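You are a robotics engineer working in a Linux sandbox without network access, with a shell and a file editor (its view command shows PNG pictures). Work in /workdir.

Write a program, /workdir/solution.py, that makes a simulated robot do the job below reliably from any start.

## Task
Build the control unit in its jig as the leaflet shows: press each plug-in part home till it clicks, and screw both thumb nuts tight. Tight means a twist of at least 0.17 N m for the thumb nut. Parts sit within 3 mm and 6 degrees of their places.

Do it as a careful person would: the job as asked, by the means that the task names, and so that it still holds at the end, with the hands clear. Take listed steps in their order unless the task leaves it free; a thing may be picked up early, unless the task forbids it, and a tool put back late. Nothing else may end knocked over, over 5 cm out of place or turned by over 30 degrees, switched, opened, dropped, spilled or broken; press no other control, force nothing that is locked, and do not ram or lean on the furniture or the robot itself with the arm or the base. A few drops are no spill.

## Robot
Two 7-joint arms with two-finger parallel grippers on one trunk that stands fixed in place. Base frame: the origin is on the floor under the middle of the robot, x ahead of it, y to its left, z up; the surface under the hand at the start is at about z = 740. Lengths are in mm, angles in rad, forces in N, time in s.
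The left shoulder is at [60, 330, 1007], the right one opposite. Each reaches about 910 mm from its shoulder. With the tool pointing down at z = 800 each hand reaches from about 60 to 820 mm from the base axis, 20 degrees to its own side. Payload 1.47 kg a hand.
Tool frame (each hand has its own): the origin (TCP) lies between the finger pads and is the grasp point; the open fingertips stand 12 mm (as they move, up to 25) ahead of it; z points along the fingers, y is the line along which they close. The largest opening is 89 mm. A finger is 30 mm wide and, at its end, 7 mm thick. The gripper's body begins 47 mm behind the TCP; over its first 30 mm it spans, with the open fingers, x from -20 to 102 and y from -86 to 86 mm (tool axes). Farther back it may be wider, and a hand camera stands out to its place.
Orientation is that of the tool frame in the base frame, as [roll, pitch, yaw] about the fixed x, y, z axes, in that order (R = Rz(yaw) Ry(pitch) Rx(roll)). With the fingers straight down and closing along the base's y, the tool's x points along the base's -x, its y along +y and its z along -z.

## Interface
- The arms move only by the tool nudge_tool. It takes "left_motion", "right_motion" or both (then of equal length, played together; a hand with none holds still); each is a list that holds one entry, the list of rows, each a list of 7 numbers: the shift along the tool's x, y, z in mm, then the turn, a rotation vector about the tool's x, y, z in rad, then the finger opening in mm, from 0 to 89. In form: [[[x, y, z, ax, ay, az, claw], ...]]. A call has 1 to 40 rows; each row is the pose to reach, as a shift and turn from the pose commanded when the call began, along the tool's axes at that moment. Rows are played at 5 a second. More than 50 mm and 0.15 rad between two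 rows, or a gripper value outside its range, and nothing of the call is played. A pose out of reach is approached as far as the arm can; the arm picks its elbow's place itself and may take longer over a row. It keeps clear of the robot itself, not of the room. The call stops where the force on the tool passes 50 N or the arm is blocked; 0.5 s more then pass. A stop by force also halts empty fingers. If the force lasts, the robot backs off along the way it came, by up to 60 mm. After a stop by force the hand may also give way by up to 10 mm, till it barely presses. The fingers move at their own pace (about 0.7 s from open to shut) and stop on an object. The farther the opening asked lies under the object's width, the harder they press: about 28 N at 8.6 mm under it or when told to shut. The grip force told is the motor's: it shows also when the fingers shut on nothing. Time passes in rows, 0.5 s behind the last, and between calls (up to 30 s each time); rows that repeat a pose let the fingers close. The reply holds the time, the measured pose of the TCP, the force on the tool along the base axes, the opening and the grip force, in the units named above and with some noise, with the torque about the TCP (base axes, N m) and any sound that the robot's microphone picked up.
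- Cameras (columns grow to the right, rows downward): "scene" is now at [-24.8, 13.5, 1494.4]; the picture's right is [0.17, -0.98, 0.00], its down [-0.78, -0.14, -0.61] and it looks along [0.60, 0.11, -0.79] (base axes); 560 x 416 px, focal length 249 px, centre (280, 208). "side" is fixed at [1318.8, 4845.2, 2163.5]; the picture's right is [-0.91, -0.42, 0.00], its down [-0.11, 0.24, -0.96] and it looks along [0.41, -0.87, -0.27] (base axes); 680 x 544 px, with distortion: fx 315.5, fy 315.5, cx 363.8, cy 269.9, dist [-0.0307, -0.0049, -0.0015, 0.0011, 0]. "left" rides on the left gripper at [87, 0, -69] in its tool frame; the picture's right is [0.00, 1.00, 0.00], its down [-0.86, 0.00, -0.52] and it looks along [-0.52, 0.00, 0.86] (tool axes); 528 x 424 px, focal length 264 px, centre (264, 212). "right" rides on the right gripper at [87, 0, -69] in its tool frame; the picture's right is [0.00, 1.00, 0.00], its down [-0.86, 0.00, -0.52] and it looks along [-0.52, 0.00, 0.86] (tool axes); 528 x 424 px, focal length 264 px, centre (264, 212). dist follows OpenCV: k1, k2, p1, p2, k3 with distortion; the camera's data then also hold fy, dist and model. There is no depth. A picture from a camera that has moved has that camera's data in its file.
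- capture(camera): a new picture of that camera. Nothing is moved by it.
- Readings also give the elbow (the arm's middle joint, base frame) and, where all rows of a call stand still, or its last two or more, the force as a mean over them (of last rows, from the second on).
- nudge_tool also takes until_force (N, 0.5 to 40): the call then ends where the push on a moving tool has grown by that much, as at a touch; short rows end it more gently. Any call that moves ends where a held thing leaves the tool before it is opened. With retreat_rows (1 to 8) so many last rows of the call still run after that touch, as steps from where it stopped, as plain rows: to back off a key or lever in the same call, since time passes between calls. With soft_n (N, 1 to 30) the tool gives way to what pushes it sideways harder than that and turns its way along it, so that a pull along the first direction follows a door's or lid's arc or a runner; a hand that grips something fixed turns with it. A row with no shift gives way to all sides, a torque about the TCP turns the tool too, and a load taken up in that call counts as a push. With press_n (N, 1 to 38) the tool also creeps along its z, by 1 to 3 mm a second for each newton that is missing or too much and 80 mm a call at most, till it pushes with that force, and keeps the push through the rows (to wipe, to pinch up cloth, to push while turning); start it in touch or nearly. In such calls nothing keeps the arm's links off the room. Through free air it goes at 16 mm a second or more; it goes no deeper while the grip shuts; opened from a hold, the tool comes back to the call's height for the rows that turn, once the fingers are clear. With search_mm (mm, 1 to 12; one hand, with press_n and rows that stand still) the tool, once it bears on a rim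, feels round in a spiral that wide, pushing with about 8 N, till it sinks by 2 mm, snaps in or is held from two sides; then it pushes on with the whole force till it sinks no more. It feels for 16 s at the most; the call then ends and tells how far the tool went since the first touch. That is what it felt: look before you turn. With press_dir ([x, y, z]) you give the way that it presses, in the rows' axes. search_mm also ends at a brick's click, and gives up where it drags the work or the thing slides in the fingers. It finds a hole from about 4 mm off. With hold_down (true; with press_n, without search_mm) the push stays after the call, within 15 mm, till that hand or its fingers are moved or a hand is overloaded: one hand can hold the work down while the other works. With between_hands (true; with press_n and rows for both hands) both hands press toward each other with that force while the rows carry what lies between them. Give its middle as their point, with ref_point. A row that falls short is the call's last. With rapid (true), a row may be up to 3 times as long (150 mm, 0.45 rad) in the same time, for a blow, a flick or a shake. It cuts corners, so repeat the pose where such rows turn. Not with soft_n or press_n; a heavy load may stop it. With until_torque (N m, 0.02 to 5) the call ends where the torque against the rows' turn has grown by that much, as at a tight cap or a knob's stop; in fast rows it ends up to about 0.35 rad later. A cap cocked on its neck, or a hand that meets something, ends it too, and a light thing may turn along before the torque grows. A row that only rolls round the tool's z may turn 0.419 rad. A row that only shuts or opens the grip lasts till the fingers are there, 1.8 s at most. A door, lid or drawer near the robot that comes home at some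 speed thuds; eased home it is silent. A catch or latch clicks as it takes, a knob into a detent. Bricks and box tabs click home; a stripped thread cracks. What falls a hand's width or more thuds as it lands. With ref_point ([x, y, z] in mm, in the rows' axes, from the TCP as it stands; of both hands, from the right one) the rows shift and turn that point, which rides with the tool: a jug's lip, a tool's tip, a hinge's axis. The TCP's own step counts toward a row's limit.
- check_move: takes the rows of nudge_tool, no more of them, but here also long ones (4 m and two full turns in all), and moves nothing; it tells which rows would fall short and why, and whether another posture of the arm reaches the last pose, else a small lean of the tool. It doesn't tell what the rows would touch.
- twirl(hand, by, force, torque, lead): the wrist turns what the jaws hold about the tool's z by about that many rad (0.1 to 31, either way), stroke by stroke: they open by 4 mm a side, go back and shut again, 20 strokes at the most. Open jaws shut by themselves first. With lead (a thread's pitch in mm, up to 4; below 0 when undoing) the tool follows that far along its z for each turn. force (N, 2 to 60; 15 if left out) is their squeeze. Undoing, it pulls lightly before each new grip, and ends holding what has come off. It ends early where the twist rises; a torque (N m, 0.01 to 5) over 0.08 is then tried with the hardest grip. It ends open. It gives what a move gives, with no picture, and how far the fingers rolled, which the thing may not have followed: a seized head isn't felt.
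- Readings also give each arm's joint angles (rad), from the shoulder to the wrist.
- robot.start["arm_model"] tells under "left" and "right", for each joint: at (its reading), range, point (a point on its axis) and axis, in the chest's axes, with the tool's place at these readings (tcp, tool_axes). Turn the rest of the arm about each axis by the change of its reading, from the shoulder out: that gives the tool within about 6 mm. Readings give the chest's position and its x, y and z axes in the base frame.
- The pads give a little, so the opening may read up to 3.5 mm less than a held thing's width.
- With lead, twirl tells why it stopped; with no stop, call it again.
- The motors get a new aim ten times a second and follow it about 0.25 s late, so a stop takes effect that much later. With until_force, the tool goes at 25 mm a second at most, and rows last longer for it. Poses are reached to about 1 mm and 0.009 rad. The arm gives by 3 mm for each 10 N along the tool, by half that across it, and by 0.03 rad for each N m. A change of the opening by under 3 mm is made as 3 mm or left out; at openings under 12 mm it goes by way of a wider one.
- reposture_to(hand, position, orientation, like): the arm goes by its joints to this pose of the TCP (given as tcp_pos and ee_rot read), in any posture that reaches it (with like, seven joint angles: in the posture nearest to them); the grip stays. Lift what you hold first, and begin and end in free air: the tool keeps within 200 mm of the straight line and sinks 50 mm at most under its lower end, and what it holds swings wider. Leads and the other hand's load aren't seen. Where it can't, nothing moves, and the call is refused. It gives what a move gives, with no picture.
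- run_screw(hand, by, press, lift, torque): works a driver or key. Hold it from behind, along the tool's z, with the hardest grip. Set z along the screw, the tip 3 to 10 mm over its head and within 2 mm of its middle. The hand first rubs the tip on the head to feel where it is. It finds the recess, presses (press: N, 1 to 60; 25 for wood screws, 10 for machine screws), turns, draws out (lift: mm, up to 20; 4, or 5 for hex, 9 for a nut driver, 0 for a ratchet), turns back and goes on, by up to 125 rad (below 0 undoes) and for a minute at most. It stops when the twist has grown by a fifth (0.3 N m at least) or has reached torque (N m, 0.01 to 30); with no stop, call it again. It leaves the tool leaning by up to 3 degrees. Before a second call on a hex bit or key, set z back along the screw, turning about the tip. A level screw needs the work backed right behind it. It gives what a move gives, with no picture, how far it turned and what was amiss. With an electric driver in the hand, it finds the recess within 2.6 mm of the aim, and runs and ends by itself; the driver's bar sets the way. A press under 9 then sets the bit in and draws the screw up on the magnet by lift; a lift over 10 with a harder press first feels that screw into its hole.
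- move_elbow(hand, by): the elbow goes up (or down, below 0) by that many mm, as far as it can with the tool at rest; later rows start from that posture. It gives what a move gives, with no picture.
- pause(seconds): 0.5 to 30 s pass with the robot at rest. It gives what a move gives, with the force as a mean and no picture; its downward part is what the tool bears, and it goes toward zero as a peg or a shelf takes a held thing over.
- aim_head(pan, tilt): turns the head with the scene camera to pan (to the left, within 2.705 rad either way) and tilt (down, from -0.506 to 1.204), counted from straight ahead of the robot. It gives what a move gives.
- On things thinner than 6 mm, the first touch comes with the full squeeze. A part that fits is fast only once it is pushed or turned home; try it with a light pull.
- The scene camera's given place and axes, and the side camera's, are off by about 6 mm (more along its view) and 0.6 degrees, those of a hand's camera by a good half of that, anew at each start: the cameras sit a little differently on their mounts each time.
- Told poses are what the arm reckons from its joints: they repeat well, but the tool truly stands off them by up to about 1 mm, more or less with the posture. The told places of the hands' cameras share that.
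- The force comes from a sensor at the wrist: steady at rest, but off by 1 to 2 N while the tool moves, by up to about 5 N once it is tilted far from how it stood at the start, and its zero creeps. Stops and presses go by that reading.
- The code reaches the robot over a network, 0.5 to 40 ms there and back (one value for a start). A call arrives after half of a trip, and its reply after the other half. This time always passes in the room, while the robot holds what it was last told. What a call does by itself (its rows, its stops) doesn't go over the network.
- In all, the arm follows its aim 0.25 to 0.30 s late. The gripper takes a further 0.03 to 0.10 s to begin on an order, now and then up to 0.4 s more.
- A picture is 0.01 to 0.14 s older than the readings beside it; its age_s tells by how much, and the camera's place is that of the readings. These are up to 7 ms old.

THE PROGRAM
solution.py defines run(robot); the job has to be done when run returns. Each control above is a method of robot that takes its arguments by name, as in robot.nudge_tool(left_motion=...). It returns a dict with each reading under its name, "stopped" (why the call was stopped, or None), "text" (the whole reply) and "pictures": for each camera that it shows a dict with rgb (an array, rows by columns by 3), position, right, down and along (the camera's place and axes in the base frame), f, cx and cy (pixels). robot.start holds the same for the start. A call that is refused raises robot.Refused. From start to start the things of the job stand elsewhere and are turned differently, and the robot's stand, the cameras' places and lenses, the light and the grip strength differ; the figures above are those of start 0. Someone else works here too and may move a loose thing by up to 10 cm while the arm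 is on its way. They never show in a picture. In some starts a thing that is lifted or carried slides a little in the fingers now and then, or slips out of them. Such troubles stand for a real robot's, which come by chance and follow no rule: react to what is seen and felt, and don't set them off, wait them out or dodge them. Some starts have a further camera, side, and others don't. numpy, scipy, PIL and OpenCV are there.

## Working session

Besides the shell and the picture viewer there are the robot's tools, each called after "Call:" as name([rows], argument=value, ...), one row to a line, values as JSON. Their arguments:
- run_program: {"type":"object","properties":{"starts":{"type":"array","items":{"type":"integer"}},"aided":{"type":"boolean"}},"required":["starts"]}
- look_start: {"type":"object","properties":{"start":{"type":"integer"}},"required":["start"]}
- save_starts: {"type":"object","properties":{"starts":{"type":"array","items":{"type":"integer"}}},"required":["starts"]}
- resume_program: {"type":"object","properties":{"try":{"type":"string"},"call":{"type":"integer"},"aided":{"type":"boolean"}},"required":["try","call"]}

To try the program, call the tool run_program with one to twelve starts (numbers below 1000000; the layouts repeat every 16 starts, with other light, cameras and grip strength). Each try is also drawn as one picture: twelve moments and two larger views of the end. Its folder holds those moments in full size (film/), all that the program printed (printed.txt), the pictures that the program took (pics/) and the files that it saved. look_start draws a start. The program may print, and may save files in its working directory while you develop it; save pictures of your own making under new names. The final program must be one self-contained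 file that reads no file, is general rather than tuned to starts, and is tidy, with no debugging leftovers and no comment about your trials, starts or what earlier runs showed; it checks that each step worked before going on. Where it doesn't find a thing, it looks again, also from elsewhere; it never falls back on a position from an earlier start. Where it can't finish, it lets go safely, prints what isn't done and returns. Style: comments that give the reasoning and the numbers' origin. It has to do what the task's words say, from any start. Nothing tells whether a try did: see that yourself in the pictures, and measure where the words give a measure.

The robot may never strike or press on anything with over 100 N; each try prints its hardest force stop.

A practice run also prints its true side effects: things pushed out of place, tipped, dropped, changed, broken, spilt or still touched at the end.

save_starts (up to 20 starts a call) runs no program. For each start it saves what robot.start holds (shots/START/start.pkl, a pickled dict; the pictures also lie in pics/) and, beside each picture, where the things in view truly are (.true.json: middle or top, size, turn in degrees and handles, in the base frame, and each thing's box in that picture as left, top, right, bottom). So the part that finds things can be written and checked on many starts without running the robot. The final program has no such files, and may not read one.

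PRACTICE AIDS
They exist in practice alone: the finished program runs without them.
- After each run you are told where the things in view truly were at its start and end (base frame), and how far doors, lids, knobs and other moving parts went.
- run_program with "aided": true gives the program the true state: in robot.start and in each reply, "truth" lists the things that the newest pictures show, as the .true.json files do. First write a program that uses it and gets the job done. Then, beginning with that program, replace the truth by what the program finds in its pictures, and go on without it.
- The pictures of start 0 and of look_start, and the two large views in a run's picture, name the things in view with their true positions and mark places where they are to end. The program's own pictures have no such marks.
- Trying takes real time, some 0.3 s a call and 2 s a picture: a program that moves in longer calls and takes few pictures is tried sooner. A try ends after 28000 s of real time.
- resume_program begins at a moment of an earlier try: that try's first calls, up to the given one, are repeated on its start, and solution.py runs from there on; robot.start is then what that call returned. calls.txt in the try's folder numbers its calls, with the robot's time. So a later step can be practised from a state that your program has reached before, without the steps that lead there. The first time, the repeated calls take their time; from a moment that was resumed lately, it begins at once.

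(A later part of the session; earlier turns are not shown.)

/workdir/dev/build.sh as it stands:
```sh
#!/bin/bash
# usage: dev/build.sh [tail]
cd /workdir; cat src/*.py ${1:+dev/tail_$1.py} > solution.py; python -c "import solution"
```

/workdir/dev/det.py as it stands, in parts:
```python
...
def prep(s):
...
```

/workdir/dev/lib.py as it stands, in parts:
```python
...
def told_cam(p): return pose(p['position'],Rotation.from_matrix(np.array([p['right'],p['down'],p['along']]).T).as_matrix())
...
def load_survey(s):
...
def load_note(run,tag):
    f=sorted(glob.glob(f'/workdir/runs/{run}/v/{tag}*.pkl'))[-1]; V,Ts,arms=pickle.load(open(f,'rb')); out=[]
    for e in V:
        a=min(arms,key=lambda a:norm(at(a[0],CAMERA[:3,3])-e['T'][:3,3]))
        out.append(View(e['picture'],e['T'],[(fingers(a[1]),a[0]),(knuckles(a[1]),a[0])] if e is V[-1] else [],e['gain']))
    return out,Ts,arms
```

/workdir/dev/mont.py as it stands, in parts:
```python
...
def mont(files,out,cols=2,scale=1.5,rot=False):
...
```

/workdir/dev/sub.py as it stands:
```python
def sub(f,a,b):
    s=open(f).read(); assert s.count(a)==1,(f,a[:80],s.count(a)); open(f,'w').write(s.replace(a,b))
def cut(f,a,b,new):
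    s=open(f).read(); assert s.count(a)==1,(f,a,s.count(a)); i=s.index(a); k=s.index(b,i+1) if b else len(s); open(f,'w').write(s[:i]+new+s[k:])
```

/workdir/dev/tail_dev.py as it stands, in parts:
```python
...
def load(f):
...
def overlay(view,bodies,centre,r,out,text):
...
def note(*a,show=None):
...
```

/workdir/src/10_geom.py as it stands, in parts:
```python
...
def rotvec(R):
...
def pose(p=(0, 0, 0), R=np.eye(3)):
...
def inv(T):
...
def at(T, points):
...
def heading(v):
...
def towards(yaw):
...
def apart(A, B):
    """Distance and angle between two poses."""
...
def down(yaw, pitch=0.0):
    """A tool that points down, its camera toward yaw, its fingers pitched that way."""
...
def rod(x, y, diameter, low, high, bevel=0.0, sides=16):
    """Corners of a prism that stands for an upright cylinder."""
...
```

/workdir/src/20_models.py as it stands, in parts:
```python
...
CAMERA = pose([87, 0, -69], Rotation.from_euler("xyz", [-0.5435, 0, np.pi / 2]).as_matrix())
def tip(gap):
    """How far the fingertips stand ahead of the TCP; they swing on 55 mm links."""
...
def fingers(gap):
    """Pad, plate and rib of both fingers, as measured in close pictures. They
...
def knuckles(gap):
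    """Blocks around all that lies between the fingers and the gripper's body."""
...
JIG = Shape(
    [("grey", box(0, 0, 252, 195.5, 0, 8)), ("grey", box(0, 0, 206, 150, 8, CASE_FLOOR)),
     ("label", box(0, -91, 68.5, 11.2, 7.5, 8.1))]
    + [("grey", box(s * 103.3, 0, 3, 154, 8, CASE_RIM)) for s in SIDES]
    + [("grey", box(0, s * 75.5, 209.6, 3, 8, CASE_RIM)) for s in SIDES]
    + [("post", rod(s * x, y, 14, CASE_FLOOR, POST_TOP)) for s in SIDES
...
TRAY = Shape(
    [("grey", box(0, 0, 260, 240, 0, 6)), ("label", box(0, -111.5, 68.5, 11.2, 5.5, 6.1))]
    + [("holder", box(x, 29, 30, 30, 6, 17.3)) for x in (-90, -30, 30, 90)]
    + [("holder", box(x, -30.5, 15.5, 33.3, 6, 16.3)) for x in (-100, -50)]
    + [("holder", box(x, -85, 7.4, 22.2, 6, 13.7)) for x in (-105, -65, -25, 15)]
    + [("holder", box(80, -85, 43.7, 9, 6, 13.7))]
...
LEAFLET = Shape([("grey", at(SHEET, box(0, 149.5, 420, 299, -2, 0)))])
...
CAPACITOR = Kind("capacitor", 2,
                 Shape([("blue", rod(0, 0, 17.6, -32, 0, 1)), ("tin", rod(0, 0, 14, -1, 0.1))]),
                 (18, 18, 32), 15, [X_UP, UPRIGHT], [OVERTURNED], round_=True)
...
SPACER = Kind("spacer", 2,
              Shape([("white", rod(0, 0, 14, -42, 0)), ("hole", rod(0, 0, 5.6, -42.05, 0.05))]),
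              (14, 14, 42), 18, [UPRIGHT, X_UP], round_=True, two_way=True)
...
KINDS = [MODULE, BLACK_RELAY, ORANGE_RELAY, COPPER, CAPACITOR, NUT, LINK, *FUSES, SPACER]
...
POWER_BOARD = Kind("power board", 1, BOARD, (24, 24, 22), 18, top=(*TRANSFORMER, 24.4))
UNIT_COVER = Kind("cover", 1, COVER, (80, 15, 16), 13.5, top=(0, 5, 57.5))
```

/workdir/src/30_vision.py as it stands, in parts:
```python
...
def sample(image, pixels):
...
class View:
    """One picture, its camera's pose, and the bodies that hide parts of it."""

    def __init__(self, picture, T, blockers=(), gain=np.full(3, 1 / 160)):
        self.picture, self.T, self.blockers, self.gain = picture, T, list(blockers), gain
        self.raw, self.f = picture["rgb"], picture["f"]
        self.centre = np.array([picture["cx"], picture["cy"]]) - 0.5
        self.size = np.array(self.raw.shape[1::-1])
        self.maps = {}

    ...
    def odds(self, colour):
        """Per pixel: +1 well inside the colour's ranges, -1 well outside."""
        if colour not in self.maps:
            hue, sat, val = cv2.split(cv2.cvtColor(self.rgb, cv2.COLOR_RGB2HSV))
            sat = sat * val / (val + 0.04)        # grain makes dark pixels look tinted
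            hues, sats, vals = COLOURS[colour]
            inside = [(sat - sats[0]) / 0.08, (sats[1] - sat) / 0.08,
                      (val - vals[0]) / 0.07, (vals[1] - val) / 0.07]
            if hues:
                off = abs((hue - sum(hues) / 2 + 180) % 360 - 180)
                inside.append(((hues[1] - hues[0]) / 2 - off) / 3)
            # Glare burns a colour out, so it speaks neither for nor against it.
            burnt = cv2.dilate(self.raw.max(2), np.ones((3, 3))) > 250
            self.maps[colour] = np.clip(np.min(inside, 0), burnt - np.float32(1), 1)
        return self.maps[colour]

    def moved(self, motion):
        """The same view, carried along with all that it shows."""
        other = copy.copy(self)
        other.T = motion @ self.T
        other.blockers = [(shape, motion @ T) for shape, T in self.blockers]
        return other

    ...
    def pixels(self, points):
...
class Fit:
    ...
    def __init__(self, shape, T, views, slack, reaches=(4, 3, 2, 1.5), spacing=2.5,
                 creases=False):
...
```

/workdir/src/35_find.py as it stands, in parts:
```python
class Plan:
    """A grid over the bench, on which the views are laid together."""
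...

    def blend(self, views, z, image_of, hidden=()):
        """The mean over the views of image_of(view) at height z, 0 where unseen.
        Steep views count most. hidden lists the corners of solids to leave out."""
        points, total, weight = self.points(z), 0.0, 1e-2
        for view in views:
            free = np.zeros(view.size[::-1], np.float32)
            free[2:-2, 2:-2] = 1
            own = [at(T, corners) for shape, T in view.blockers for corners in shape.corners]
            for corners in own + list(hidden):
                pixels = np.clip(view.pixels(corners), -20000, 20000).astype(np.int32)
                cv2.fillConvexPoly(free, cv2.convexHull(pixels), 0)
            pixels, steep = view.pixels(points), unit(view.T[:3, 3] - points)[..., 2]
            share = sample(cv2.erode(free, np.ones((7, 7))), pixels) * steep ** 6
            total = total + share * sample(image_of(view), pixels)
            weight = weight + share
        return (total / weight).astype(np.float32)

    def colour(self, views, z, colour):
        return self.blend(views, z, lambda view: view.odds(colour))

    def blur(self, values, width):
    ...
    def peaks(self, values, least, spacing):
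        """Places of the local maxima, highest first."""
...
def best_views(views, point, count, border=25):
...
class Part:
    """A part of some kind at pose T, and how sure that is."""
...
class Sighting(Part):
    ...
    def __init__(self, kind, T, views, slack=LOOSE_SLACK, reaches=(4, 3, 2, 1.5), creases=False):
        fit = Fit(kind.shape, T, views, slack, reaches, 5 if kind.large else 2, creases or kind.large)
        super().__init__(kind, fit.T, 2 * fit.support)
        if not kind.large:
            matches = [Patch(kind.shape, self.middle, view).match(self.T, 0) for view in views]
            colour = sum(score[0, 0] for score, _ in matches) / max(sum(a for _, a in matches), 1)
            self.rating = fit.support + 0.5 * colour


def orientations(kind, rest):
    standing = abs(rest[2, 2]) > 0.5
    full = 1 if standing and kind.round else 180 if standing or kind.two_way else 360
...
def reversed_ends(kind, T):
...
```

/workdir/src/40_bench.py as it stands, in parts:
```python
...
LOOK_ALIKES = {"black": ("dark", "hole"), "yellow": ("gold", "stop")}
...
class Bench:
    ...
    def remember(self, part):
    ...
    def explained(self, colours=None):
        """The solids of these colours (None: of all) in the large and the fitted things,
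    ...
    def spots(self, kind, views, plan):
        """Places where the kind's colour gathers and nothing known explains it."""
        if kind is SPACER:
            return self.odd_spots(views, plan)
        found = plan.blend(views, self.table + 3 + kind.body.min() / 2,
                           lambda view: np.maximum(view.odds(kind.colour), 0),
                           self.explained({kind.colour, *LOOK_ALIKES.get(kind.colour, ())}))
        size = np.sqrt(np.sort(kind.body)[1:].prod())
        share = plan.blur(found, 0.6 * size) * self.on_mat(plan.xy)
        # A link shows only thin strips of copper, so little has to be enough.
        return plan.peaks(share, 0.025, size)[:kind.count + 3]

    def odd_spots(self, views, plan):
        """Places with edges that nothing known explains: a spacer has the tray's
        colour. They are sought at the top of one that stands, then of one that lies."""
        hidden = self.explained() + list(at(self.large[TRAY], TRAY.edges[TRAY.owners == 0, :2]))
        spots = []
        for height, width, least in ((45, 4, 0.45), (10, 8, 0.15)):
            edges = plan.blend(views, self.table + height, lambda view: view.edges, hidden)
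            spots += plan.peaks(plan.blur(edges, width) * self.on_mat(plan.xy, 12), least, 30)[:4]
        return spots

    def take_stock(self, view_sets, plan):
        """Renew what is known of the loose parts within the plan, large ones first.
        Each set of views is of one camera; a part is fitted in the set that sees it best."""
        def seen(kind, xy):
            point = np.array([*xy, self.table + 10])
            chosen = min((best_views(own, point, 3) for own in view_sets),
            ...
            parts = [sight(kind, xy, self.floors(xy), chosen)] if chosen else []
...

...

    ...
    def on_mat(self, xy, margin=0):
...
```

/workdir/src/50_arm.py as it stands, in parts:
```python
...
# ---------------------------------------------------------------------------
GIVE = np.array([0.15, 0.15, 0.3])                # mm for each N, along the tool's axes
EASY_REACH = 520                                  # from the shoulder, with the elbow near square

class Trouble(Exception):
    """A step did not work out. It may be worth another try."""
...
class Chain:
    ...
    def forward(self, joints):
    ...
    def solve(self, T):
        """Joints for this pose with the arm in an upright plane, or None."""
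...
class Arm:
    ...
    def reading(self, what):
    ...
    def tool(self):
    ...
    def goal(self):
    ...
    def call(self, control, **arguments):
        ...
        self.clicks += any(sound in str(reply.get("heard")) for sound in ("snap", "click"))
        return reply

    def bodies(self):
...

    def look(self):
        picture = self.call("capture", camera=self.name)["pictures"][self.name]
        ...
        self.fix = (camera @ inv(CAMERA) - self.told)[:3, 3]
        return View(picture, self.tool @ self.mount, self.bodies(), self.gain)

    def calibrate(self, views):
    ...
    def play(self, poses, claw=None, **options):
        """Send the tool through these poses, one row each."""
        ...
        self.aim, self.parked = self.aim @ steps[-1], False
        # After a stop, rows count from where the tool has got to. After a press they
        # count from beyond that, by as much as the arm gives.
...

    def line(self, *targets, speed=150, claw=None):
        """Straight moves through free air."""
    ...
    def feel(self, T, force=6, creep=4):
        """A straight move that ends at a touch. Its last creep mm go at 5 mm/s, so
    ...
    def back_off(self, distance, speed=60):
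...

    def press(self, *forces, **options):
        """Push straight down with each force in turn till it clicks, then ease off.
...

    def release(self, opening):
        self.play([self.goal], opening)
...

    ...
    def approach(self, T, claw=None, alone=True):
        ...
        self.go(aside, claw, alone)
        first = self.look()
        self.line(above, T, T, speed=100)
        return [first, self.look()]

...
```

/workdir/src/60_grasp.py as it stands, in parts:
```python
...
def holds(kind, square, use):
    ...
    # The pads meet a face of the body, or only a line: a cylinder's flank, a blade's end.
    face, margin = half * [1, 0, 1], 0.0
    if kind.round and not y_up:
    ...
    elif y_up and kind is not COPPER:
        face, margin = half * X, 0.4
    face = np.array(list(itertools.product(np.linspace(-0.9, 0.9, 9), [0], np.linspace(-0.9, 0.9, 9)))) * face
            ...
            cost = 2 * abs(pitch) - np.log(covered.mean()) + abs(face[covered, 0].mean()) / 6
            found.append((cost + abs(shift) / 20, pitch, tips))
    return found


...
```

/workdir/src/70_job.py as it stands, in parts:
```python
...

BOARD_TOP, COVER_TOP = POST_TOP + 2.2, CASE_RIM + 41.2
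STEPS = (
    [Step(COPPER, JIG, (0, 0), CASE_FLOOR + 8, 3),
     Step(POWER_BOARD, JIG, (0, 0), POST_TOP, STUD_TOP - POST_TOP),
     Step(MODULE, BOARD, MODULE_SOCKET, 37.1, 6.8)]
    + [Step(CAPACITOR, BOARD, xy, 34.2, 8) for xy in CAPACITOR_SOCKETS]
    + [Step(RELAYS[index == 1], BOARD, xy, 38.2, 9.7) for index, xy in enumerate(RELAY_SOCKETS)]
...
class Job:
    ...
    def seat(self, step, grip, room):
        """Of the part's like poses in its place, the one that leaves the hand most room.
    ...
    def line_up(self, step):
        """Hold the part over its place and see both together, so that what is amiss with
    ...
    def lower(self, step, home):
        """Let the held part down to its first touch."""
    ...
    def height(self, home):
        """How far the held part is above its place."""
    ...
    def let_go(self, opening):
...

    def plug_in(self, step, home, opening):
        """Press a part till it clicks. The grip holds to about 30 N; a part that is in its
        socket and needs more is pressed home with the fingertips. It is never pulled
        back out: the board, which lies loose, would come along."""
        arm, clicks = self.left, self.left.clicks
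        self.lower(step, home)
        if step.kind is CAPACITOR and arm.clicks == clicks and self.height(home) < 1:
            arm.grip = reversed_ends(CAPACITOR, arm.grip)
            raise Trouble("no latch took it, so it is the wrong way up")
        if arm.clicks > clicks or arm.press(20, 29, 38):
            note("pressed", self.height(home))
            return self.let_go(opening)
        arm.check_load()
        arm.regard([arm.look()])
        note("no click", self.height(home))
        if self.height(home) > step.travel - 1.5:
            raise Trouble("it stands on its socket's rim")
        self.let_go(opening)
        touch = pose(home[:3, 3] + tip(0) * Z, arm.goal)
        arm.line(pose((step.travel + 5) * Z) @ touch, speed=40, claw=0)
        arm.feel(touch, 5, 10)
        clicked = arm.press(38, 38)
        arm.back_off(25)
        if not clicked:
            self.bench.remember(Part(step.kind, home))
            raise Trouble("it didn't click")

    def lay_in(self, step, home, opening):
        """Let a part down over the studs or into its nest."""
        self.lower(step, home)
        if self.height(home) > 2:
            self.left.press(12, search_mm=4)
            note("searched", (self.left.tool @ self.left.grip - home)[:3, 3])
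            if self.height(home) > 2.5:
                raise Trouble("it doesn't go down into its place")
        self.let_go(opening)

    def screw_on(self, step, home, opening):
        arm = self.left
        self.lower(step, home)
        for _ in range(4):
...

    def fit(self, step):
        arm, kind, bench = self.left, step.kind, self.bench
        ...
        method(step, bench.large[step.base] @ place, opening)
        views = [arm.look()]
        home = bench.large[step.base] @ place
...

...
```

View /workdir/v/m.png

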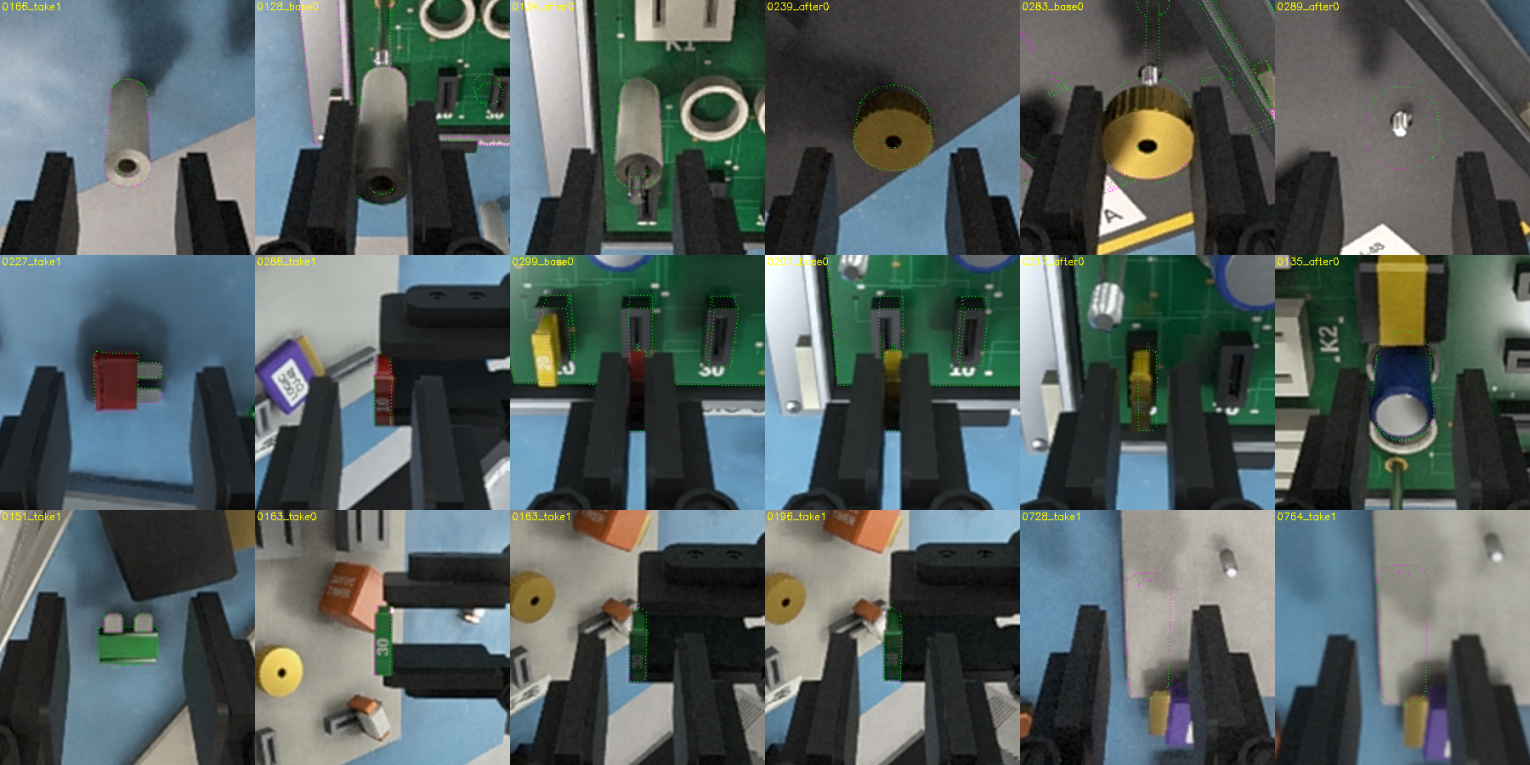

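```bash
cd /workdir; ls runs/014_start46 | grep ck | tr '\n' ' '; sed -i "s/ gap={rep.get(h+\"_finger_gap\")} / gap={rep.get(h+\"_finger_gap\")} g={rep.get(h+\"_grasp_force\")} /" dev/tail_dev.py
cat > dev/s_x.py <<'E'
arm=job.left; step=STEPS[job.done]; bench=job.bench
place,opening=job.line_up(step); home=bench.large[step.base]@place
job.lower(step,home)
start=arm.tool
inward=towards(heading(arm.chain.shoulder-arm.tool[:3,3]))
def push(force,shift,arm=arm,start=start,home=home,job=job):
    T=pose([*(start[:3,3]+shift)[:2],arm.goal[2,3]],start)
    r=arm.play([T]*8,press_n=force,press_dir=(-arm.goal[2,:3]).tolist())
    note('push',force,shift,'F',arm.reading('contact_force'),'M',arm.reading('torque')*10,'at',arm.tool[:3,3]-start[:3,3],rotvec(arm.tool@inv(start)),job.height(home),r.get('heard'))
push(10,0*inward); push(20,0*inward); push(20,1.2*inward); push(20,2.4*inward); push(20,3.6*inward); push(26,2.4*inward)
arm.play([pose([*start[:2,3],arm.tool[2,3]],start)]*2); note('eased',arm.reading('contact_force'),job.height(home))
job.let_go(opening)
v=arm.look(); note('after',show=([v],[(step.kind.shape,home)]))
arm.line(arm.goal@pose([0,50,-20])); v=arm.look(); note('after',show=([v],[(step.kind.shape,home)]))
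touch = pose(home[:3, 3] + tip(0) * Z, arm.goal)
arm.line(pose(30 * Z) @ touch,pose((step.travel + 5) * Z) @ touch, speed=60, claw=0)
note('touch',arm.feel(touch, 5, 10))
start=arm.tool
for f in (10,20,29,38): push(f,inward*f*0.09,start=start)
arm.back_off(30); arm.release(30);  v=arm.look(); note('after',show=([v],[(step.kind.shape,home)]))
E
echo '{"script":"s_x.py","ck":"/workdir/runs/014_start46/ck_290_held10.pkl"}' > dev/cfg.json; dev/build.sh dev
```

```text
ck_135_held3.pkl ck_152_done4.pkl ck_199_held9.pkl ck_217_done10.pkl ck_291_held10.pkl ck_369_held10.pkl ck_61_survey.pkl ck_76_held1.pkl ck_88_done2.pkl 
```

```bash
cd /workdir; sed -i 's/ck_290/ck_291/' dev/cfg.json; cat dev/det.py
```

```text
import sys; sys.path.insert(0,'/workdir/dev')
from lib import *
def prep(s):
    D,V=load_survey(s); b=D['bench']; f=f'/tmp/large{s}.pkl'; plan=Plan((250,-480),(950,850),4)
    if not os.path.exists(f):
        Ts=[find_large(sh,V['right' if sh is TRAY else 'left'],plan,740,h,np.radians(yaws)).T for sh,h,yaws in ((JIG,10,[-90]),(TRAY,6,[-90]),(BOARD,8,np.arange(0,360,6)),(COVER,41,np.arange(0,360,6)))]
        Ts.append(find_leaflet([V['right'][2],V['left'][3],V['left'][8],V['leaf'][0]],Plan((680,-200),(960,500),6),740).T); pickle.dump(Ts,open(f,'wb'))
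    Ts=pickle.load(open(f,'rb'))
    for h,T in (('left',Ts[0]),('right',Ts[1])): V[h]=[v.moved(pose([0,0,740-T[2,3]])) for v in V[h]]
    for T in Ts: T[2,3]=740
    b.large=dict(zip((JIG,TRAY,BOARD,COVER,LEAFLET),Ts)); b.find_mat(V['left']+V['right'],plan)
    return D,V,b
def truth_near(D,p,r=9):
    T=[t for t in D['things'] if norm(np.array(t['centre'][:2])-p[:2])<r and max(t['size'])<60]
    return T[0] if T else None
def one(s):
    D,V,b=prep(s); plan=Plan((280,-440),(900,480),2); b.take_stock([V['left'],V['right']],plan); out=[]
    for k in KINDS:
        for i,S in enumerate(sorted([p for p in b.loose if p.kind is k],key=lambda p:-p.rating)):
            t=truth_near(D,S.middle); v=best_views(V['left']+V['right'],S.middle,1,5)[0]
            out.append(dict(s=s,k=k.name,rank=i-k.count,mid=S.middle,r=S.rating,t=t,ok=bool(t and k.name in t['name']),tilt=np.degrees(np.arccos(S.T[2,2])),im=overlay(v,[(k.shape,S.T)],S.middle,28,112,text=f"{s} {k.name[:8]} {S.rating:.2f}")))
    miss=[(s,t['name'],t['centre']) for t in D['things'] if max(t['size'])<60 and not any(o['ok'] and norm(o['mid'][:2]-t['centre'][:2])<9 for o in out)]
    return out,miss,[(s,k.name) for k in KINDS if sum(p.kind is k for p in b.loose)<k.count]
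if __name__=='__main__':
    from multiprocessing import Pool
    t0=time.time(); R=Pool(2).map(one,range(32,48)); out=sum((r[0] for r in R),[]); pickle.dump(out,open('/tmp/det.pkl','wb'))
    print('time',time.time()-t0,len(out),'missed',sum((r[1] for r in R),[])[:20],'short',sum((r[2] for r in R),[]))
    for k in KINDS:
        G=[o for o in out if o['k']==k.name and o['rank']<0]; B=[o for o in out if o['k']==k.name and o['rank']>=0]; r=lambda L:np.sort([o['r'] for o in L])
        print(k.name,len(G),'good',r(G)[[0,1,len(G)//2]],'extra',len(B),r(B)[-3:],'tilt off',sum(abs(o['tilt']-o['t']['tilt'])>15 for o in G if o['ok']))
    ims=[o['im'] for o in sorted(out,key=lambda o:-o['r']) if o['rank']>=0][:28]+[o['im'] for o in sorted(out,key=lambda o:o['r']) if o['rank']<0][:14]
    mont(ims,'/workdir/v/a.png',14,1)
```

Call:
resume_program(try="014_start46", call=291)

```text
start 46: the program ran to its end; ended at 456 s after 31 calls; force stops 0; side effects: none; picture: runs/015_start46/film.png
truly, at the start (base frame, mm): copper block middle [514.0, -179.0, 744.0], turned -3.0 degrees; power board middle [460.0, 576.0, 752.0], turned -17.0 degrees; unit cover middle [735.0, 604.0, 769.0], turned -136.0 degrees; white spacer middle [684.0, 154.0, 761.0], turned 149.0 degrees; white spacer middle [670.0, 65.0, 761.0], turned 166.0 degrees; black relay middle [475.0, 20.0, 760.0], turned 69.0 degrees; orange relay middle [384.0, 88.0, 760.0], turned 165.0 degrees; black relay middle [655.0, 334.0, 754.0], turned 104.0 degrees; black relay middle [703.0, -107.0, 754.0], turned 104.0 degrees; yellow fuse middle [628.0, -91.0, 745.0], turned 0.0 degrees; red fuse middle [655.0, 262.0, 742.0], turned -80.0 degrees; green fuse middle [642.0, 216.0, 742.0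], turned 162.0 degrees; blue fuse middle [363.0, 146.0, 742.0], turned -57.0 degrees; bus link middle [575.0, 0.0, 752.0], turned -179.0 degrees; bus link middle [594.0, -206.0, 746.0], turned -44.0 degrees; logic module middle [432.0, -39.0, 750.0], turned -160.0 degrees
truly, at the end (base frame, mm): copper block middle [514.0, -179.0, 744.0], turned -3.0 degrees; power board middle [509.0, 299.0, 772.0], turned -90.0 degrees; unit cover middle [735.0, 604.0, 769.0], turned -136.0 degrees; white spacer middle [684.0, 154.0, 761.0], turned 149.0 degrees; white spacer middle [670.0, 65.0, 761.0], turned 166.0 degrees; black relay middle [475.0, 20.0, 760.0], turned 71.0 degrees; orange relay middle [384.0, 88.0, 760.0], turned 165.0 degrees; black relay middle [655.0, 334.0, 754.0], turned 104.0 degrees; black relay middle [703.0, -107.0, 754.0], turned 104.0 degrees; yellow fuse middle [466.0, 378.0, 772.0], turned -90.0 degrees; red fuse middle [465.0, 352.0, 772.0], turned -90.0 degrees; blue fuse middle [363.0, 146.0, 742.0], turned -57.0 degrees; bus link middle [575.0, 0.0, 752.0], turned 161.0 degrees; bus link middle [594.0, -206.0, 746.0], turned -44.0 degrees; logic module middle [432.0, -39.0, 750.0], turned -160.0 degrees; blue capacitor middle [511.0, 355.0, 778.0], turned -20.0 degrees
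done 10
```

```bash
cd /workdir; W=170 dev/lg 015_start46; grep -o " g=[0-9.]*" runs/015_start46/replies.txt | head -5 | tr '\n' ' '; python dev/mont.py v/m.png 3 1 0 runs/015_start46/v/*after0.png
```

```text
[299] held red fuse [0.7 -1.5 0.5 -1.7 -4.2 -1.5] [-0.1 0 -0.3] [0. 0.003 -0.]
[301] lowered [0 0.4 4.9]
[302] push 10 [0 0 0.] F [-3.6 0.4 10.7] M [0.5 0.9 0.1] at [0.4 0.1 -0.1] [0.002 -0.001 -0.] 4.76 None
[303] push 20 [0 0 0.] F [-7.8 0.5 19.6] M [0.3 1.8 -0.1] at [0.4 0.3 -0.2] [0.002 -0.001 -0.] 4.66 None
[304] push 20 [-1.2 -0.1 0.] F [-6.9 1. 20.9] M [0.6 1.3 0.] at [0.2 0.3 -0.3] [0.003 -0.004 -0.] 4.56 None
[305] push 20 [-2.4 -0.1 0.] F [-4.8 1.7 19.8] M [0.9 1.1 0.] at [0.1 0.2 -0.4] [0.003 -0.008 0.001] 4.46 None
[306] push 20 [-3.6 -0.2 0.] F [-0.2 0.5 20.6] M [0.4 -0.8 0.] at [-1.1 0.3 -1.3] [0 -0.012 0.001] 3.56 None
[307] push 26 [-2.4 -0.1 0.] F [-1. 2.9 24.7] M [0.5 0.2 -0.2] at [-1.6 0.8 -5.9] [0.002 0 0.003] -1.04 snap
[308] eased [3.2 3.7 10.7] -1.04
[311] after
[313] after
[315] touch 0.0
[316] push 10 [-0.9 0 0.] F [-1.4 1.2 10.1] M [0.5 0 -0.1] at [0.2 0 -1.4] [0.002 -0.006 0.001] 4.82 None
[317] push 20 [-1.8 -0.1 0.] F [-3.5 1. 21.3] M [0. 0.3 0.1] at [0.2 0.2 -1.6] [-0.005 -0.005 -0.005] 4.62 None
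[318] push 29 [-2.6 -0.1 0.] F [-2.5 1.3 29.2] M [0.2 0.2 0.] at [0.2 -0.1 -1.7] [0.003 -0.008 -0.001] 4.52 None
[319] push 38 [-3.4 -0.2 0.] F [-0.6 0.7 38.2] M [0.4 -0.4 -0.1] at [0.1 0 -1.9] [0.003 -0.012 0.001] 4.32 None
[322] after
real 76.70499873161316
 g=0.0  g=0.2  g=26.8  g=26.4  g=26.5 
```

View /workdir/v/m.png

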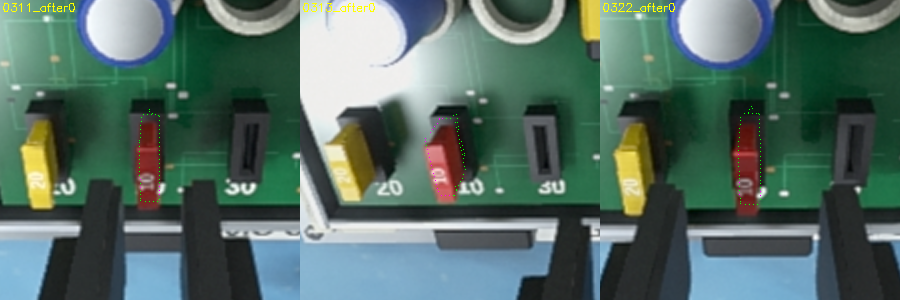

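```bash
cd /workdir; W=100 dev/rp 015_start46 301 321; python - <<'E'
import sys; sys.path.insert(0,'dev')
from lib import *
D,V=load_survey(46); c=D['arms']['left'].chain
for p in ([465,352,807],[510,150,807],[660,150,807],[600,300,807]):
    T=pose(p,down(0)); q=c.solve(T); now,ax,pt=c.forward(q); J=np.cross(ax,at(now,[0,0,35])-pt).T; J0=np.cross(ax,now[:3,3]-pt).T
    for K in (np.ones(7),np.array([1500,1500,1000,1000,1000,800,800])/1000):
        C=J@np.diag(1/K)@J.T; f=np.linalg.solve(C,Z); print(p,(C/1e6).round(3).tolist(),f/f[2])
E
```

```text
301 t=422.3 left 8 {uf: 5} p=[468.7,351.0,806.2] F=[-0.1,0.0,0.4] gap=5.2 g=26.9 {row 8: TOUCH}
302 t=424.4 left 8 {'press_n': 10} p=[469.1,351.1,806.1] F=[-3.6,0.4,10.7] gap=5.2 g=26.5
303 t=426.6 left 8 {'press_n': 20} p=[469.1,351.3,806.0] F=[-7.8,0.5,19.6] gap=5.2 g=26.0
304 t=428.8 left 8 {'press_n': 20} p=[468.9,351.3,805.9] F=[-6.9,1.0,20.9] gap=5.2 g=27.1
305 t=430.9 left 8 {'press_n': 20} p=[468.8,351.2,805.8] F=[-4.8,1.7,19.8] gap=5.2 g=26.5
306 t=433.1 left 8 {'press_n': 20} p=[467.6,351.3,804.9] F=[-0.2,0.5,20.6] gap=5.2 g=26.4
307 t=435.2 left 8 {'press_n': 26} p=[467.1,351.8,800.3] F=[-1.0,2.9,24.7] gap=4.9 g=26.6 {'heard': 
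308 t=436.2 left 2 p=[466.6,351.4,800.3] F=[3.2,3.7,10.7] gap=4.9 g=26.8
309 t=438.0 left 1 p=[466.0,351.3,800.3] F=[0.0,-0.3,0.1] gap=12.8 g=0.1
310 t=439.1 left 3 p=[462.5,350.0,818.7] F=[-0.2,-0.1,0.2] gap=12.8 g=0.0
312 t=440.1 left 2 p=[462.4,300.1,838.6] F=[0.1,-0.2,0.2] gap=12.8 g=0.1
314 t=442.1 left 7 p=[469.1,350.2,818.7] F=[0.1,-0.1,0.4] gap=0.0 g=23.0
315 t=444.9 left 11 {uf: 5} p=[468.6,349.8,807.5] F=[0.0,-0.2,0.6] gap=0.0 g=22.7
316 t=447.1 left 8 {'press_n': 10} p=[468.8,349.8,806.1] F=[-1.4,1.2,10.1] gap=0.0 g=21.9
317 t=449.2 left 8 {'press_n': 20} p=[468.8,350.0,805.9] F=[-3.5,1.0,21.3] gap=0.0 g=21.9
318 t=451.4 left 8 {'press_n': 29} p=[468.8,349.7,805.8] F=[-2.5,1.3,29.2] gap=0.0 g=22.0
319 t=453.5 left 8 {'press_n': 38} p=[468.7,349.8,805.6] F=[-0.6,0.7,38.2] gap=0.0 g=21.8
320 t=454.7 left 3 p=[458.5,349.8,813.4] F=[0.1,-0.2,0.0] gap=0.0 g=22.3
321 t=455.6 left 1 p=[458.5,349.8,813.5] F=[0.3,-0.5,0.3] gap=30.1 g=0.0
[465, 352, 807] [[0.408, 0.003, 0.29], [0.003, 0.352, 0.016], [0.29, 0.016, 0.28]] [-0.71 -0.04  1.  ]
[465, 352, 807] [[0.409, 0.006, 0.263], [0.006, 0.297, 0.014], [0.263, 0.014, 0.227]] [-0.64 -0.03  1.  ]
[510, 150, 807] [[0.405, 0.05, 0.289], [0.05, 0.511, -0.115], [0.289, -0.115, 0.364]] [-0.75  0.3   1.  ]
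[510, 150, 807] [[0.396, 0.023, 0.258], [0.023, 0.444, -0.103], [0.258, -0.103, 0.287]] [-0.67  0.27  1.  ]
[660, 150, 807] [[0.357, 0.139, 0.323], [0.139, 0.78, -0.097], [0.323, -0.097, 0.556]] [-1.03  0.31  1.  ]
[660, 150, 807] [[0.347, 0.103, 0.281], [0.103, 0.66, -0.084], [0.281, -0.084, 0.426]] [-0.89  0.27  1.  ]
[600, 300, 807] [[0.363, 0.016, 0.324], [0.016, 0.658, -0.018], [0.324, -0.018, 0.434]] [-0.89  0.05  1.  ]
[600, 300, 807] [[0.364, 0.011, 0.287], [0.011, 0.561, -0.016], [0.287, -0.016, 0.338]] [-0.79  0.04  1.  ]
```

```bash
cd /workdir
python - <<'E'
import sys; sys.path.insert(0,'dev')
from sub import *
sub('src/50_arm.py','''GIVE = np.array([0.15, 0.15, 0.3])                # mm for each N, along the tool's axes
''','')
cut('src/50_arm.py','        # After a stop, rows count','        return reply','''        if reply["stopped"] or np.greater(apart(self.aim, self.told), (1.5, 0.015)).any():
            self.aim = self.told                  # the next rows count from where it got to
''')
cut('src/50_arm.py','    def press(self','    def release','''    def bear(self, force, shift=0 * Z, **options):
        """Push straight down, shifting the aim at the pace at which the force changes."""
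        poses = [pose(shift * (1 - 0.5 ** row)) @ self.goal for row in range(1, 9)]
        self.play(poses, press_n=force, press_dir=(-self.goal[2, :3]).tolist(), **options)
        self.aim = self.told
        note("bear", force, options, self.reading("contact_force"), self.tool[:3, 3], self.clicks)

    def press(self):
        """Push down harder and harder till it clicks, then ease off; returns whether it did.
        Under the push the arm yields outward by 0.26 mm/N (measured), which would jam a
        plug, so the aim moves in by as much, and gives way to what side force is left."""
        inward = towards(heading(self.chain.shoulder - self.tool[:3, 3]))
        clicks, idle, shifts = self.clicks, self.reading("contact_force"), []
        for last, force in itertools.pairwise((0, 10, 18, 24, 29, 34, 38, 38)):
            sideways = (self.reading("contact_force") - idle) * [1, 1, 0]
            shifts.append(0.26 * (force - last) * inward + 0.3 * sideways)
            self.bear(force, shifts[-1])
            if self.clicks > clicks or self.reading("contact_force")[2] < force - 4:
                break                             # home, or sliding in the fingers
        self.bear(1, -sum(shifts))
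        return self.clicks > clicks

    def search(self):
        """Feel round for the way down."""
        self.bear(9, search_mm=3)
        self.bear(1)

''')
sub('src/30_vision.py','''    def __init__(self, picture, T, blockers=(), gain=np.full(3, 1 / 160)):
        self.picture, self.T, self.blockers, self.gain = picture, T, list(blockers), gain
''','''    def __init__(self, picture, T, blockers, gain, shade=1.0):
        self.picture, self.T, self.blockers, self.gain = picture, T, list(blockers), gain
        self.shade = shade                        # how little of the light may reach its subject
''')
sub('src/30_vision.py','(val - vals[0]) / 0.07,','(val / self.shade - vals[0]) / 0.07,')
sub('src/50_arm.py','''    def look(self):''','''    def look(self, shade=1.0):''')
sub('src/50_arm.py','self.bodies(), self.gain)\n','self.bodies(), self.gain, shade)\n')
sub('src/50_arm.py','''        first = self.look()
''','''        first = self.look(HAND_SHADE)
''')
sub('src/50_arm.py','[first, self.look()]','[first, self.look(HAND_SHADE)]')
sub('src/50_arm.py','EASY_REACH =','''HAND_SHADE = 0.25                                 # the share of the light that gets under a hand
EASY_REACH =''')
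sub('src/60_grasp.py','''            found.append((cost + abs(shift) / 20, pitch, tips))''','''            found.append((cost + abs(shift) / 20 + risk, pitch, tips))''')
sub('src/60_grasp.py','face, margin = half * [1, 0, 1], 0.0','face, margin, risk = half * [1, 0, 1], 0.0, 0.0')
sub('src/60_grasp.py','face, margin = half * X, 0.4','face, margin, risk = half * X, 0.4, 4.0   # so squeezed, a part tends to spring out')
cut('src/70_job.py','    def plug_in(self','    def fit(self, step):','''    def plug_in(self, step, home, opening):
        """Press a part till it clicks. The grip holds to 25 N or more; a part that slides in
        it is pressed home with the fingertips. It is never pulled back out of its
        contacts: the board, which lies loose, would come along."""
        arm, clicks = self.left, self.left.clicks
        self.lower(step, home)
        if self.height(home) > step.travel - 0.5:
            arm.search()
        if step.kind is CAPACITOR and arm.clicks == clicks and self.height(home) < 1:
            arm.grip = reversed_ends(CAPACITOR, arm.grip)
            raise Trouble("no contact took it, so it is the wrong way up")
        clicked = arm.clicks > clicks or arm.press()
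        note("pressed", self.height(home), clicked)
        self.let_go(opening)
        if not clicked:
            touch = pose(home[:3, 3] + tip(0) * Z, arm.goal)
            arm.line(pose((step.travel + 5) * Z) @ touch, speed=40, claw=0)
            note("touch", arm.feel(touch, 5, 10))
            clicked = arm.press()
            self.let_go(opening)
        if not clicked:
            self.bench.remember(Part(step.kind, home))
            raise Trouble("it didn't click")

    def lay_in(self, step, home, opening):
        """Let a part down over the studs or into its nest."""
        self.lower(step, home)
        if self.height(home) > 2:
            self.left.search()
            self.left.feel(pose(-(self.height(home) + 1) * Z) @ self.left.goal, 8)
            note("searched", (self.left.tool @ self.left.grip - home)[:3, 3])
            if self.height(home) > 2.5:
                raise Trouble("it doesn't go down into its place")
        self.let_go(opening)

    def screw_on(self, step, home, opening):
        """A nut slips 3 mm onto its M5 stud and then takes about six turns."""
        arm, rolled = self.left, 0.0
        self.lower(step, home)
        if self.height(home) > step.travel - 2:
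            arm.search()
            note("searched", (self.left.tool @ self.left.grip - home)[:3, 3])
            if self.height(home) > step.travel - 2:
                raise Trouble("it doesn't slip onto its stud")
        for _ in range(6):
            reply = arm.call("twirl", hand=arm.name, by=31, force=20, torque=NUT_TORQUE, lead=0.8)
            arm.aim, rolled = arm.told, rolled + reply["fingers rolled"]
            note("twirled", (arm.tool @ arm.grip - home)[:3, 3], rolled, reply["stopped"], arm.reading("torque"))
            if reply["stopped"]:
                break
        self.let_go(opening + 8)

''')
sub('src/70_job.py','''BOARD_TOP, COVER_TOP =''','''NUT_TORQUE = 0.25                                 # N m: well over the 0.17 that is asked
BOARD_TOP, COVER_TOP =''')
sub('src/70_job.py','views = [arm.look()]','views = [arm.look(HAND_SHADE)]')
sub('dev/lib.py',"else [],e['gain']))","else [],e['gain'],HAND_SHADE))")
E
python --version; cat > dev/ck.py <<'E'
from lib import *
def load_ck(f):
    R={}
    for k in KINDS+[POWER_BOARD,UNIT_COVER]: R['k'+k.name]=k; R['s'+k.name]=k.shape
    R.update(JIG=JIG,TRAY=TRAY,LEAFLET=LEAFLET,robot=None); R.update({f'st{i}':s for i,s in enumerate(STEPS)})
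    class U(pickle.Unpickler):
        def persistent_load(s,k): return R[k]
        def find_class(s,m,n): return globals()[n] if n in globals() and 'numpy' not in m and 'scipy' not in m else super().find_class(m,n)
    return U(open(glob.glob('/workdir/runs/'+f)[0],'rb')).load()
E
cd dev; python - <<'E'
from ck import *
for f in ('014_start34/ck_61*','014_start34/ck_110*','013_start34/ck_61*'):
    j=load_ck(f); print([(p.middle.round(),round(p.rating,2),p.T[2,2].round(1)) for p in j.bench.loose if p.kind is SPACER])
E
ls ../runs/014_start34/pics | head -30 | tr '\n' ' '; ls ../runs/014_start34/pics | wc -l; cat ../runs/014_start34/pics/$(ls ../runs/014_start34/pics | grep right.json | sed -n 3p) | head -c 600
```

```text
Python 3.13.15
[(array([619., 174., 763.]), np.float64(0.43), np.float64(1.0)), (array([ 461., -154.,  767.]), np.float64(0.36), np.float64(1.0))]
[(array([ 461., -154.,  767.]), np.float64(0.36), np.float64(1.0))]
[(array([ 461., -154.,  767.]), np.float64(0.35), np.float64(1.0))]
000_left.json 000_left.png 000_right.json 000_right.png 000_scene.json 000_scene.png 006_right.json 006_right.png 008_right.json 008_right.png 011_right.json 011_right.png 013_right.json 013_right.png 015_right.json 015_right.png 018_right.json 018_right.png 021_left.json 021_left.png 024_left.json 024_left.png 026_left.json 026_left.png 028_left.json 028_left.png 031_left.json 031_left.png 033_left.json 033_left.png 572
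{"position": [565.4, -60.0, 1030.2], "right": [0.4674, -0.8841, 0.0003], "down": [-0.8671, -0.4584, 0.1954], "along": [-0.1726, -0.0916, -0.9808], "f": 264.5, "cx": 264.0, "cy": 212.0, "age_s": 0.033}
```

```bash
cd /workdir/dev; cat >> ck.py <<'E'
def run_views(run,a,b,job=None,shade=1.0):
    job=job or load_ck(run+'/ck_*survey*'); gaps={'left':80.,'right':80.}; out=[]
    for l in open(f'/workdir/runs/{run}/replies.txt'):
        w=l.split(); n=int(w[0])
        if w[2]=='REFUSED': continue
        g=l.split('gap=')[1].split()[0]
        if g!='None': gaps[w[3]]=max(0,float(g))
        if w[2]=='capture' and a<=n<=b:
            h=w[3]; f=f'/workdir/runs/{run}/pics/{n:03d}_{h}'; p=json.load(open(f+'.json')); p['rgb']=cv2.imread(f+'.png')[...,::-1].copy()
            arm=getattr(job,h); tool=told_cam(p)@inv(CAMERA); v=View(p,tool@arm.mount,[(fingers(gaps[h]),tool),(knuckles(gaps[h]),tool)],arm.gain,shade); v.n=n; v.h=h; out.append(v)
    return out
E
python - <<'E'
from ck import *
from det import prep
j=load_ck('014_start34/ck_110*'); V=run_views('014_start34',111,122); p=[p for p in j.bench.loose if p.kind is SPACER][0]
ims=[overlay(v,[],p.middle,45,150,text=str(v.n)) for v in V[:2]]
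for s in range(32,48):
    D,V,b=prep(s)
    for t in D['things']:
        if 'spacer' in t['name'] and (t['centre'][2]>763 or t['tilt']>20):
            for v in best_views(V['left']+V['right'],np.array(t['centre']),2): ims.append(overlay(v,[],np.array(t['centre']),32,150,text=f"{s} {t['tilt']:.0f} {t['centre'][2]:.0f}"))
print(len(ims)); mont(ims,'../v/m.png',10,1)
E
```

```text
Traceback (most recent call last):
  File "<stdin>", line 3, in <module>
  File "/workdir/dev/ck.py", line 18, in run_views
    h=w[3]; f=f'/workdir/runs/{run}/pics/{n:03d}_{h}'; p=json.load(open(f+'.json')); p['rgb']=cv2.imread(f+'.png')[...,::-1].copy()
                                                                   ~~~~^^^^^^^^^^^
FileNotFoundError: [Errno 2] No such file or directory: '/workdir/runs/014_start34/pics/114_left.json'
```

```bash
cd /workdir; ls runs/014_start34/pics | grep png | sed -n '24,44p' | tr '\n' ' '; echo; grep capture runs/014_start34/replies.txt | sed -n '20,42p' | cut -d' ' -f1 | tr '\n' ' '; sed -n '110,115p' runs/014_start34/calls.txt | cut -c1-100
```

```text
068_right.png 072_right.png 079_left.png 081_left.png 083_left.png 086_left.png 094_left.png 096_left.png 104_left.png 108_left.png 111_left.png 113_left.png 115_left.png 121_left.png 123_left.png 130_left.png 135_left.png 137_left.png 142_left.png 144_left.png 146_left.png 
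53 57 61 66 68 70 72 79 81 87 91 93 95 97 102 104 110 114 116 120 122 124 126 110 165.5 s capture
111 166.9 s nudge_tool
112 168.5 s reposture_to
113 169.9 s nudge_tool
114 170.0 s capture
115 171.8 s nudge_tool
```

```bash
cd /workdir/dev; python - <<'E'
from sub import *
sub('ck.py',"; out=[]\n    for l","; out=[]\n    F=iter(sorted((f[:-4] for f in glob.glob(f'/workdir/runs/{run}/pics/*.png') if '/000_' not in f),key=lambda f:int(f.split('/')[-1].split('_')[0])))\n    for l")
sub('ck.py',"        if w[2]=='capture' and a<=n<=b:\n            h=w[3]; f=f'/workdir/runs/{run}/pics/{n:03d}_{h}';","        if w[2]=='capture': f=next(F,None)\n        if w[2]=='capture' and a<=n<=b:\n            h=w[3]; assert h in f;")
E
python - <<'E'
from ck import *
import det
j=load_ck('014_start34/ck_110*'); V=run_views('014_start34',111,122); p=[p for p in j.bench.loose if p.kind is SPACER][0]
ims=[overlay(v,[],p.middle,45,150,text=str(v.n)) for v in V[:2]]
for s in range(32,48):
    D,V,b=det.prep(s)
    for t in D['things']:
        if 'spacer' in t['name'] and (t['centre'][2]>763 or t['tilt']>20):
            for v in best_views(V['left']+V['right'],np.array(t['centre']),2): ims.append(overlay(v,[],np.array(t['centre']),32,150,text=f"{s} {t['tilt']:.0f} {t['centre'][2]:.0f}"))
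print(len(ims)); mont(ims,'../v/m.png',10,1)
E
```

```text
18
```

View /workdir/v/m.png

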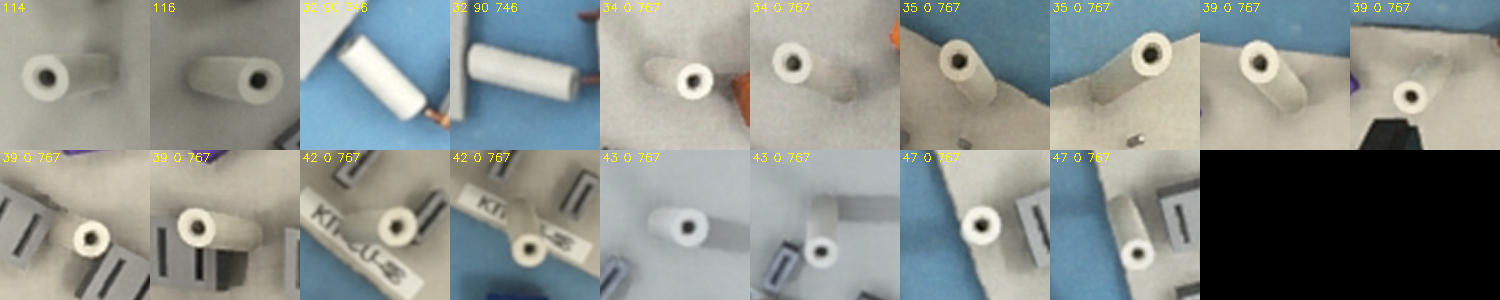

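```bash
cd /workdir; python - <<'E'
import sys; sys.path.insert(0,'dev')
from sub import *
sub('src/30_vision.py','''    def moved(self, motion):''','''    def bores(self, points):
        """How clearly each point is dark within a pale ring of 10 mm, from 0 to 1. That is
        the look of a spacer's end, which shows even where its flank has the tray's colour."""
        ring = rod(0, 0, 10, 0, 0, sides=8) @ self.T[:3, :3].T
        pale = np.min([sample(self.rgb, self.pixels(points + offset)).min(-1) for offset in ring], 0)
        return np.maximum(1 - sample(self.rgb, self.pixels(points)).mean(-1) / (pale + 1e-3), 0)

    def moved(self, motion):''')
cut('src/35_find.py','    def blend(self','        points, total','''    def blend(self, views, z, measure, hidden=()):
        """The mean over the views of measure(view, points) at height z, 0 where unseen.
        Steep views count most. hidden lists the corners of solids to leave out."""
''')
sub('src/35_find.py','share * sample(image_of(view), pixels)','share * measure(view, points)')
sub('src/35_find.py','''    def colour(self, views, z, colour):
        return self.blend(views, z, lambda view: view.odds(colour))
''','''    def colour(self, views, z, colour, least=-1, hidden=()):
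        return self.blend(views, z, lambda view, points: np.maximum(
            sample(view.odds(colour), view.pixels(points)), least), hidden)
''')
sub('src/35_find.py','''            self.rating = fit.support + 0.5 * colour
''','''            self.rating = fit.support + 0.5 * colour
        if kind is SPACER:
            ends = at(self.T, [0 * Z, -kind.height * Z])
            self.rating += 0.6 * np.mean([view.bores(ends).max() for view in views])
''')
cut('src/40_bench.py','        found = plan.blend(views, self.table + 3','        size =','''        found = plan.colour(views, self.table + 3 + kind.body.min() / 2, kind.colour, 0,
                            self.explained({kind.colour, *LOOK_ALIKES.get(kind.colour, ())}))
''')
sub('src/40_bench.py','return self.odd_spots(views, plan)','return self.spacer_spots(views, plan)')
cut('src/40_bench.py','    def odd_spots','    def take_stock','''    def spacer_spots(self, views, plan):
        """A spacer has the tray's colour. One that stands is known by its bore, one
        that lies by edges that nothing known explains."""
        hidden = self.explained() + list(at(self.large[TRAY], TRAY.edges[TRAY.owners == 0, :2]))
        bores = plan.blend(views, self.table + SPACER.height + 3, lambda view, points:
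                           cv2.dilate(view.bores(points), np.ones((5, 5))))
        edges = plan.blend(views, self.table + 10, lambda view, points:
                           sample(view.edges, view.pixels(points)), hidden)
        inside = self.on_mat(plan.xy, 12)
        return (plan.peaks(plan.blur(bores, 2) * inside, 0.2, 14)[:4]
                + plan.peaks(plan.blur(edges, 8) * inside, 0.15, 30)[:4])

''')
E
cd dev; python - <<'E'
from ck import *
import det
j=load_ck('014_start34/ck_110*'); V=run_views('014_start34',111,117); xy=np.array([461,-154.]); j.bench.take_stock([V],Plan(xy-70,xy+70,2)); print([(p.middle.round(),round(p.rating,2)) for p in j.bench.loose if p.kind is SPACER])
E
timeout 570 python det.py | cut -c1-250
```

```text
[(array([ 460., -154.,  767.]), np.float64(0.74))]
time 154.39872288703918 291 missed [(39, 'white spacer', [652.0, -195.0, 767.0]), (40, 'black relay', [363.0, 84.0, 754.0]), (42, 'white spacer', [493.0, -144.0, 767.0]), (43, 'green fuse', [345.0, 79.0, 742.0]), (45, 'black relay', [370.0, 65.0, 754
logic module 16 good [0.41 0.56 0.63] extra 0 [] tilt off 0
black relay 46 good [0.49 0.49 0.72] extra 1 [0.35] tilt off 1
orange relay 16 good [0.57 0.58 0.72] extra 0 [] tilt off 0
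copper block 16 good [0.62 0.64 0.74] extra 0 [] tilt off 0
capacitor 32 good [0.58 0.61 0.72] extra 0 [] tilt off 0
thumb nut 32 good [0.33 0.42 0.57] extra 0 [] tilt off 1
bus link 32 good [0.35 0.39 0.56] extra 0 [] tilt off 2
yellow fuse 16 good [0.64 0.65 0.78] extra 3 [0.29 0.44 0.64] tilt off 0
red fuse 16 good [0.47 0.48 0.69] extra 0 [] tilt off 0
green fuse 15 good [0.43 0.43 0.53] extra 0 [] tilt off 0
blue fuse 16 good [0.47 0.51 0.63] extra 0 [] tilt off 0
spacer 30 good [0.54 0.64 1.05] extra 4 [0.4  0.41 0.47] tilt off 1
```

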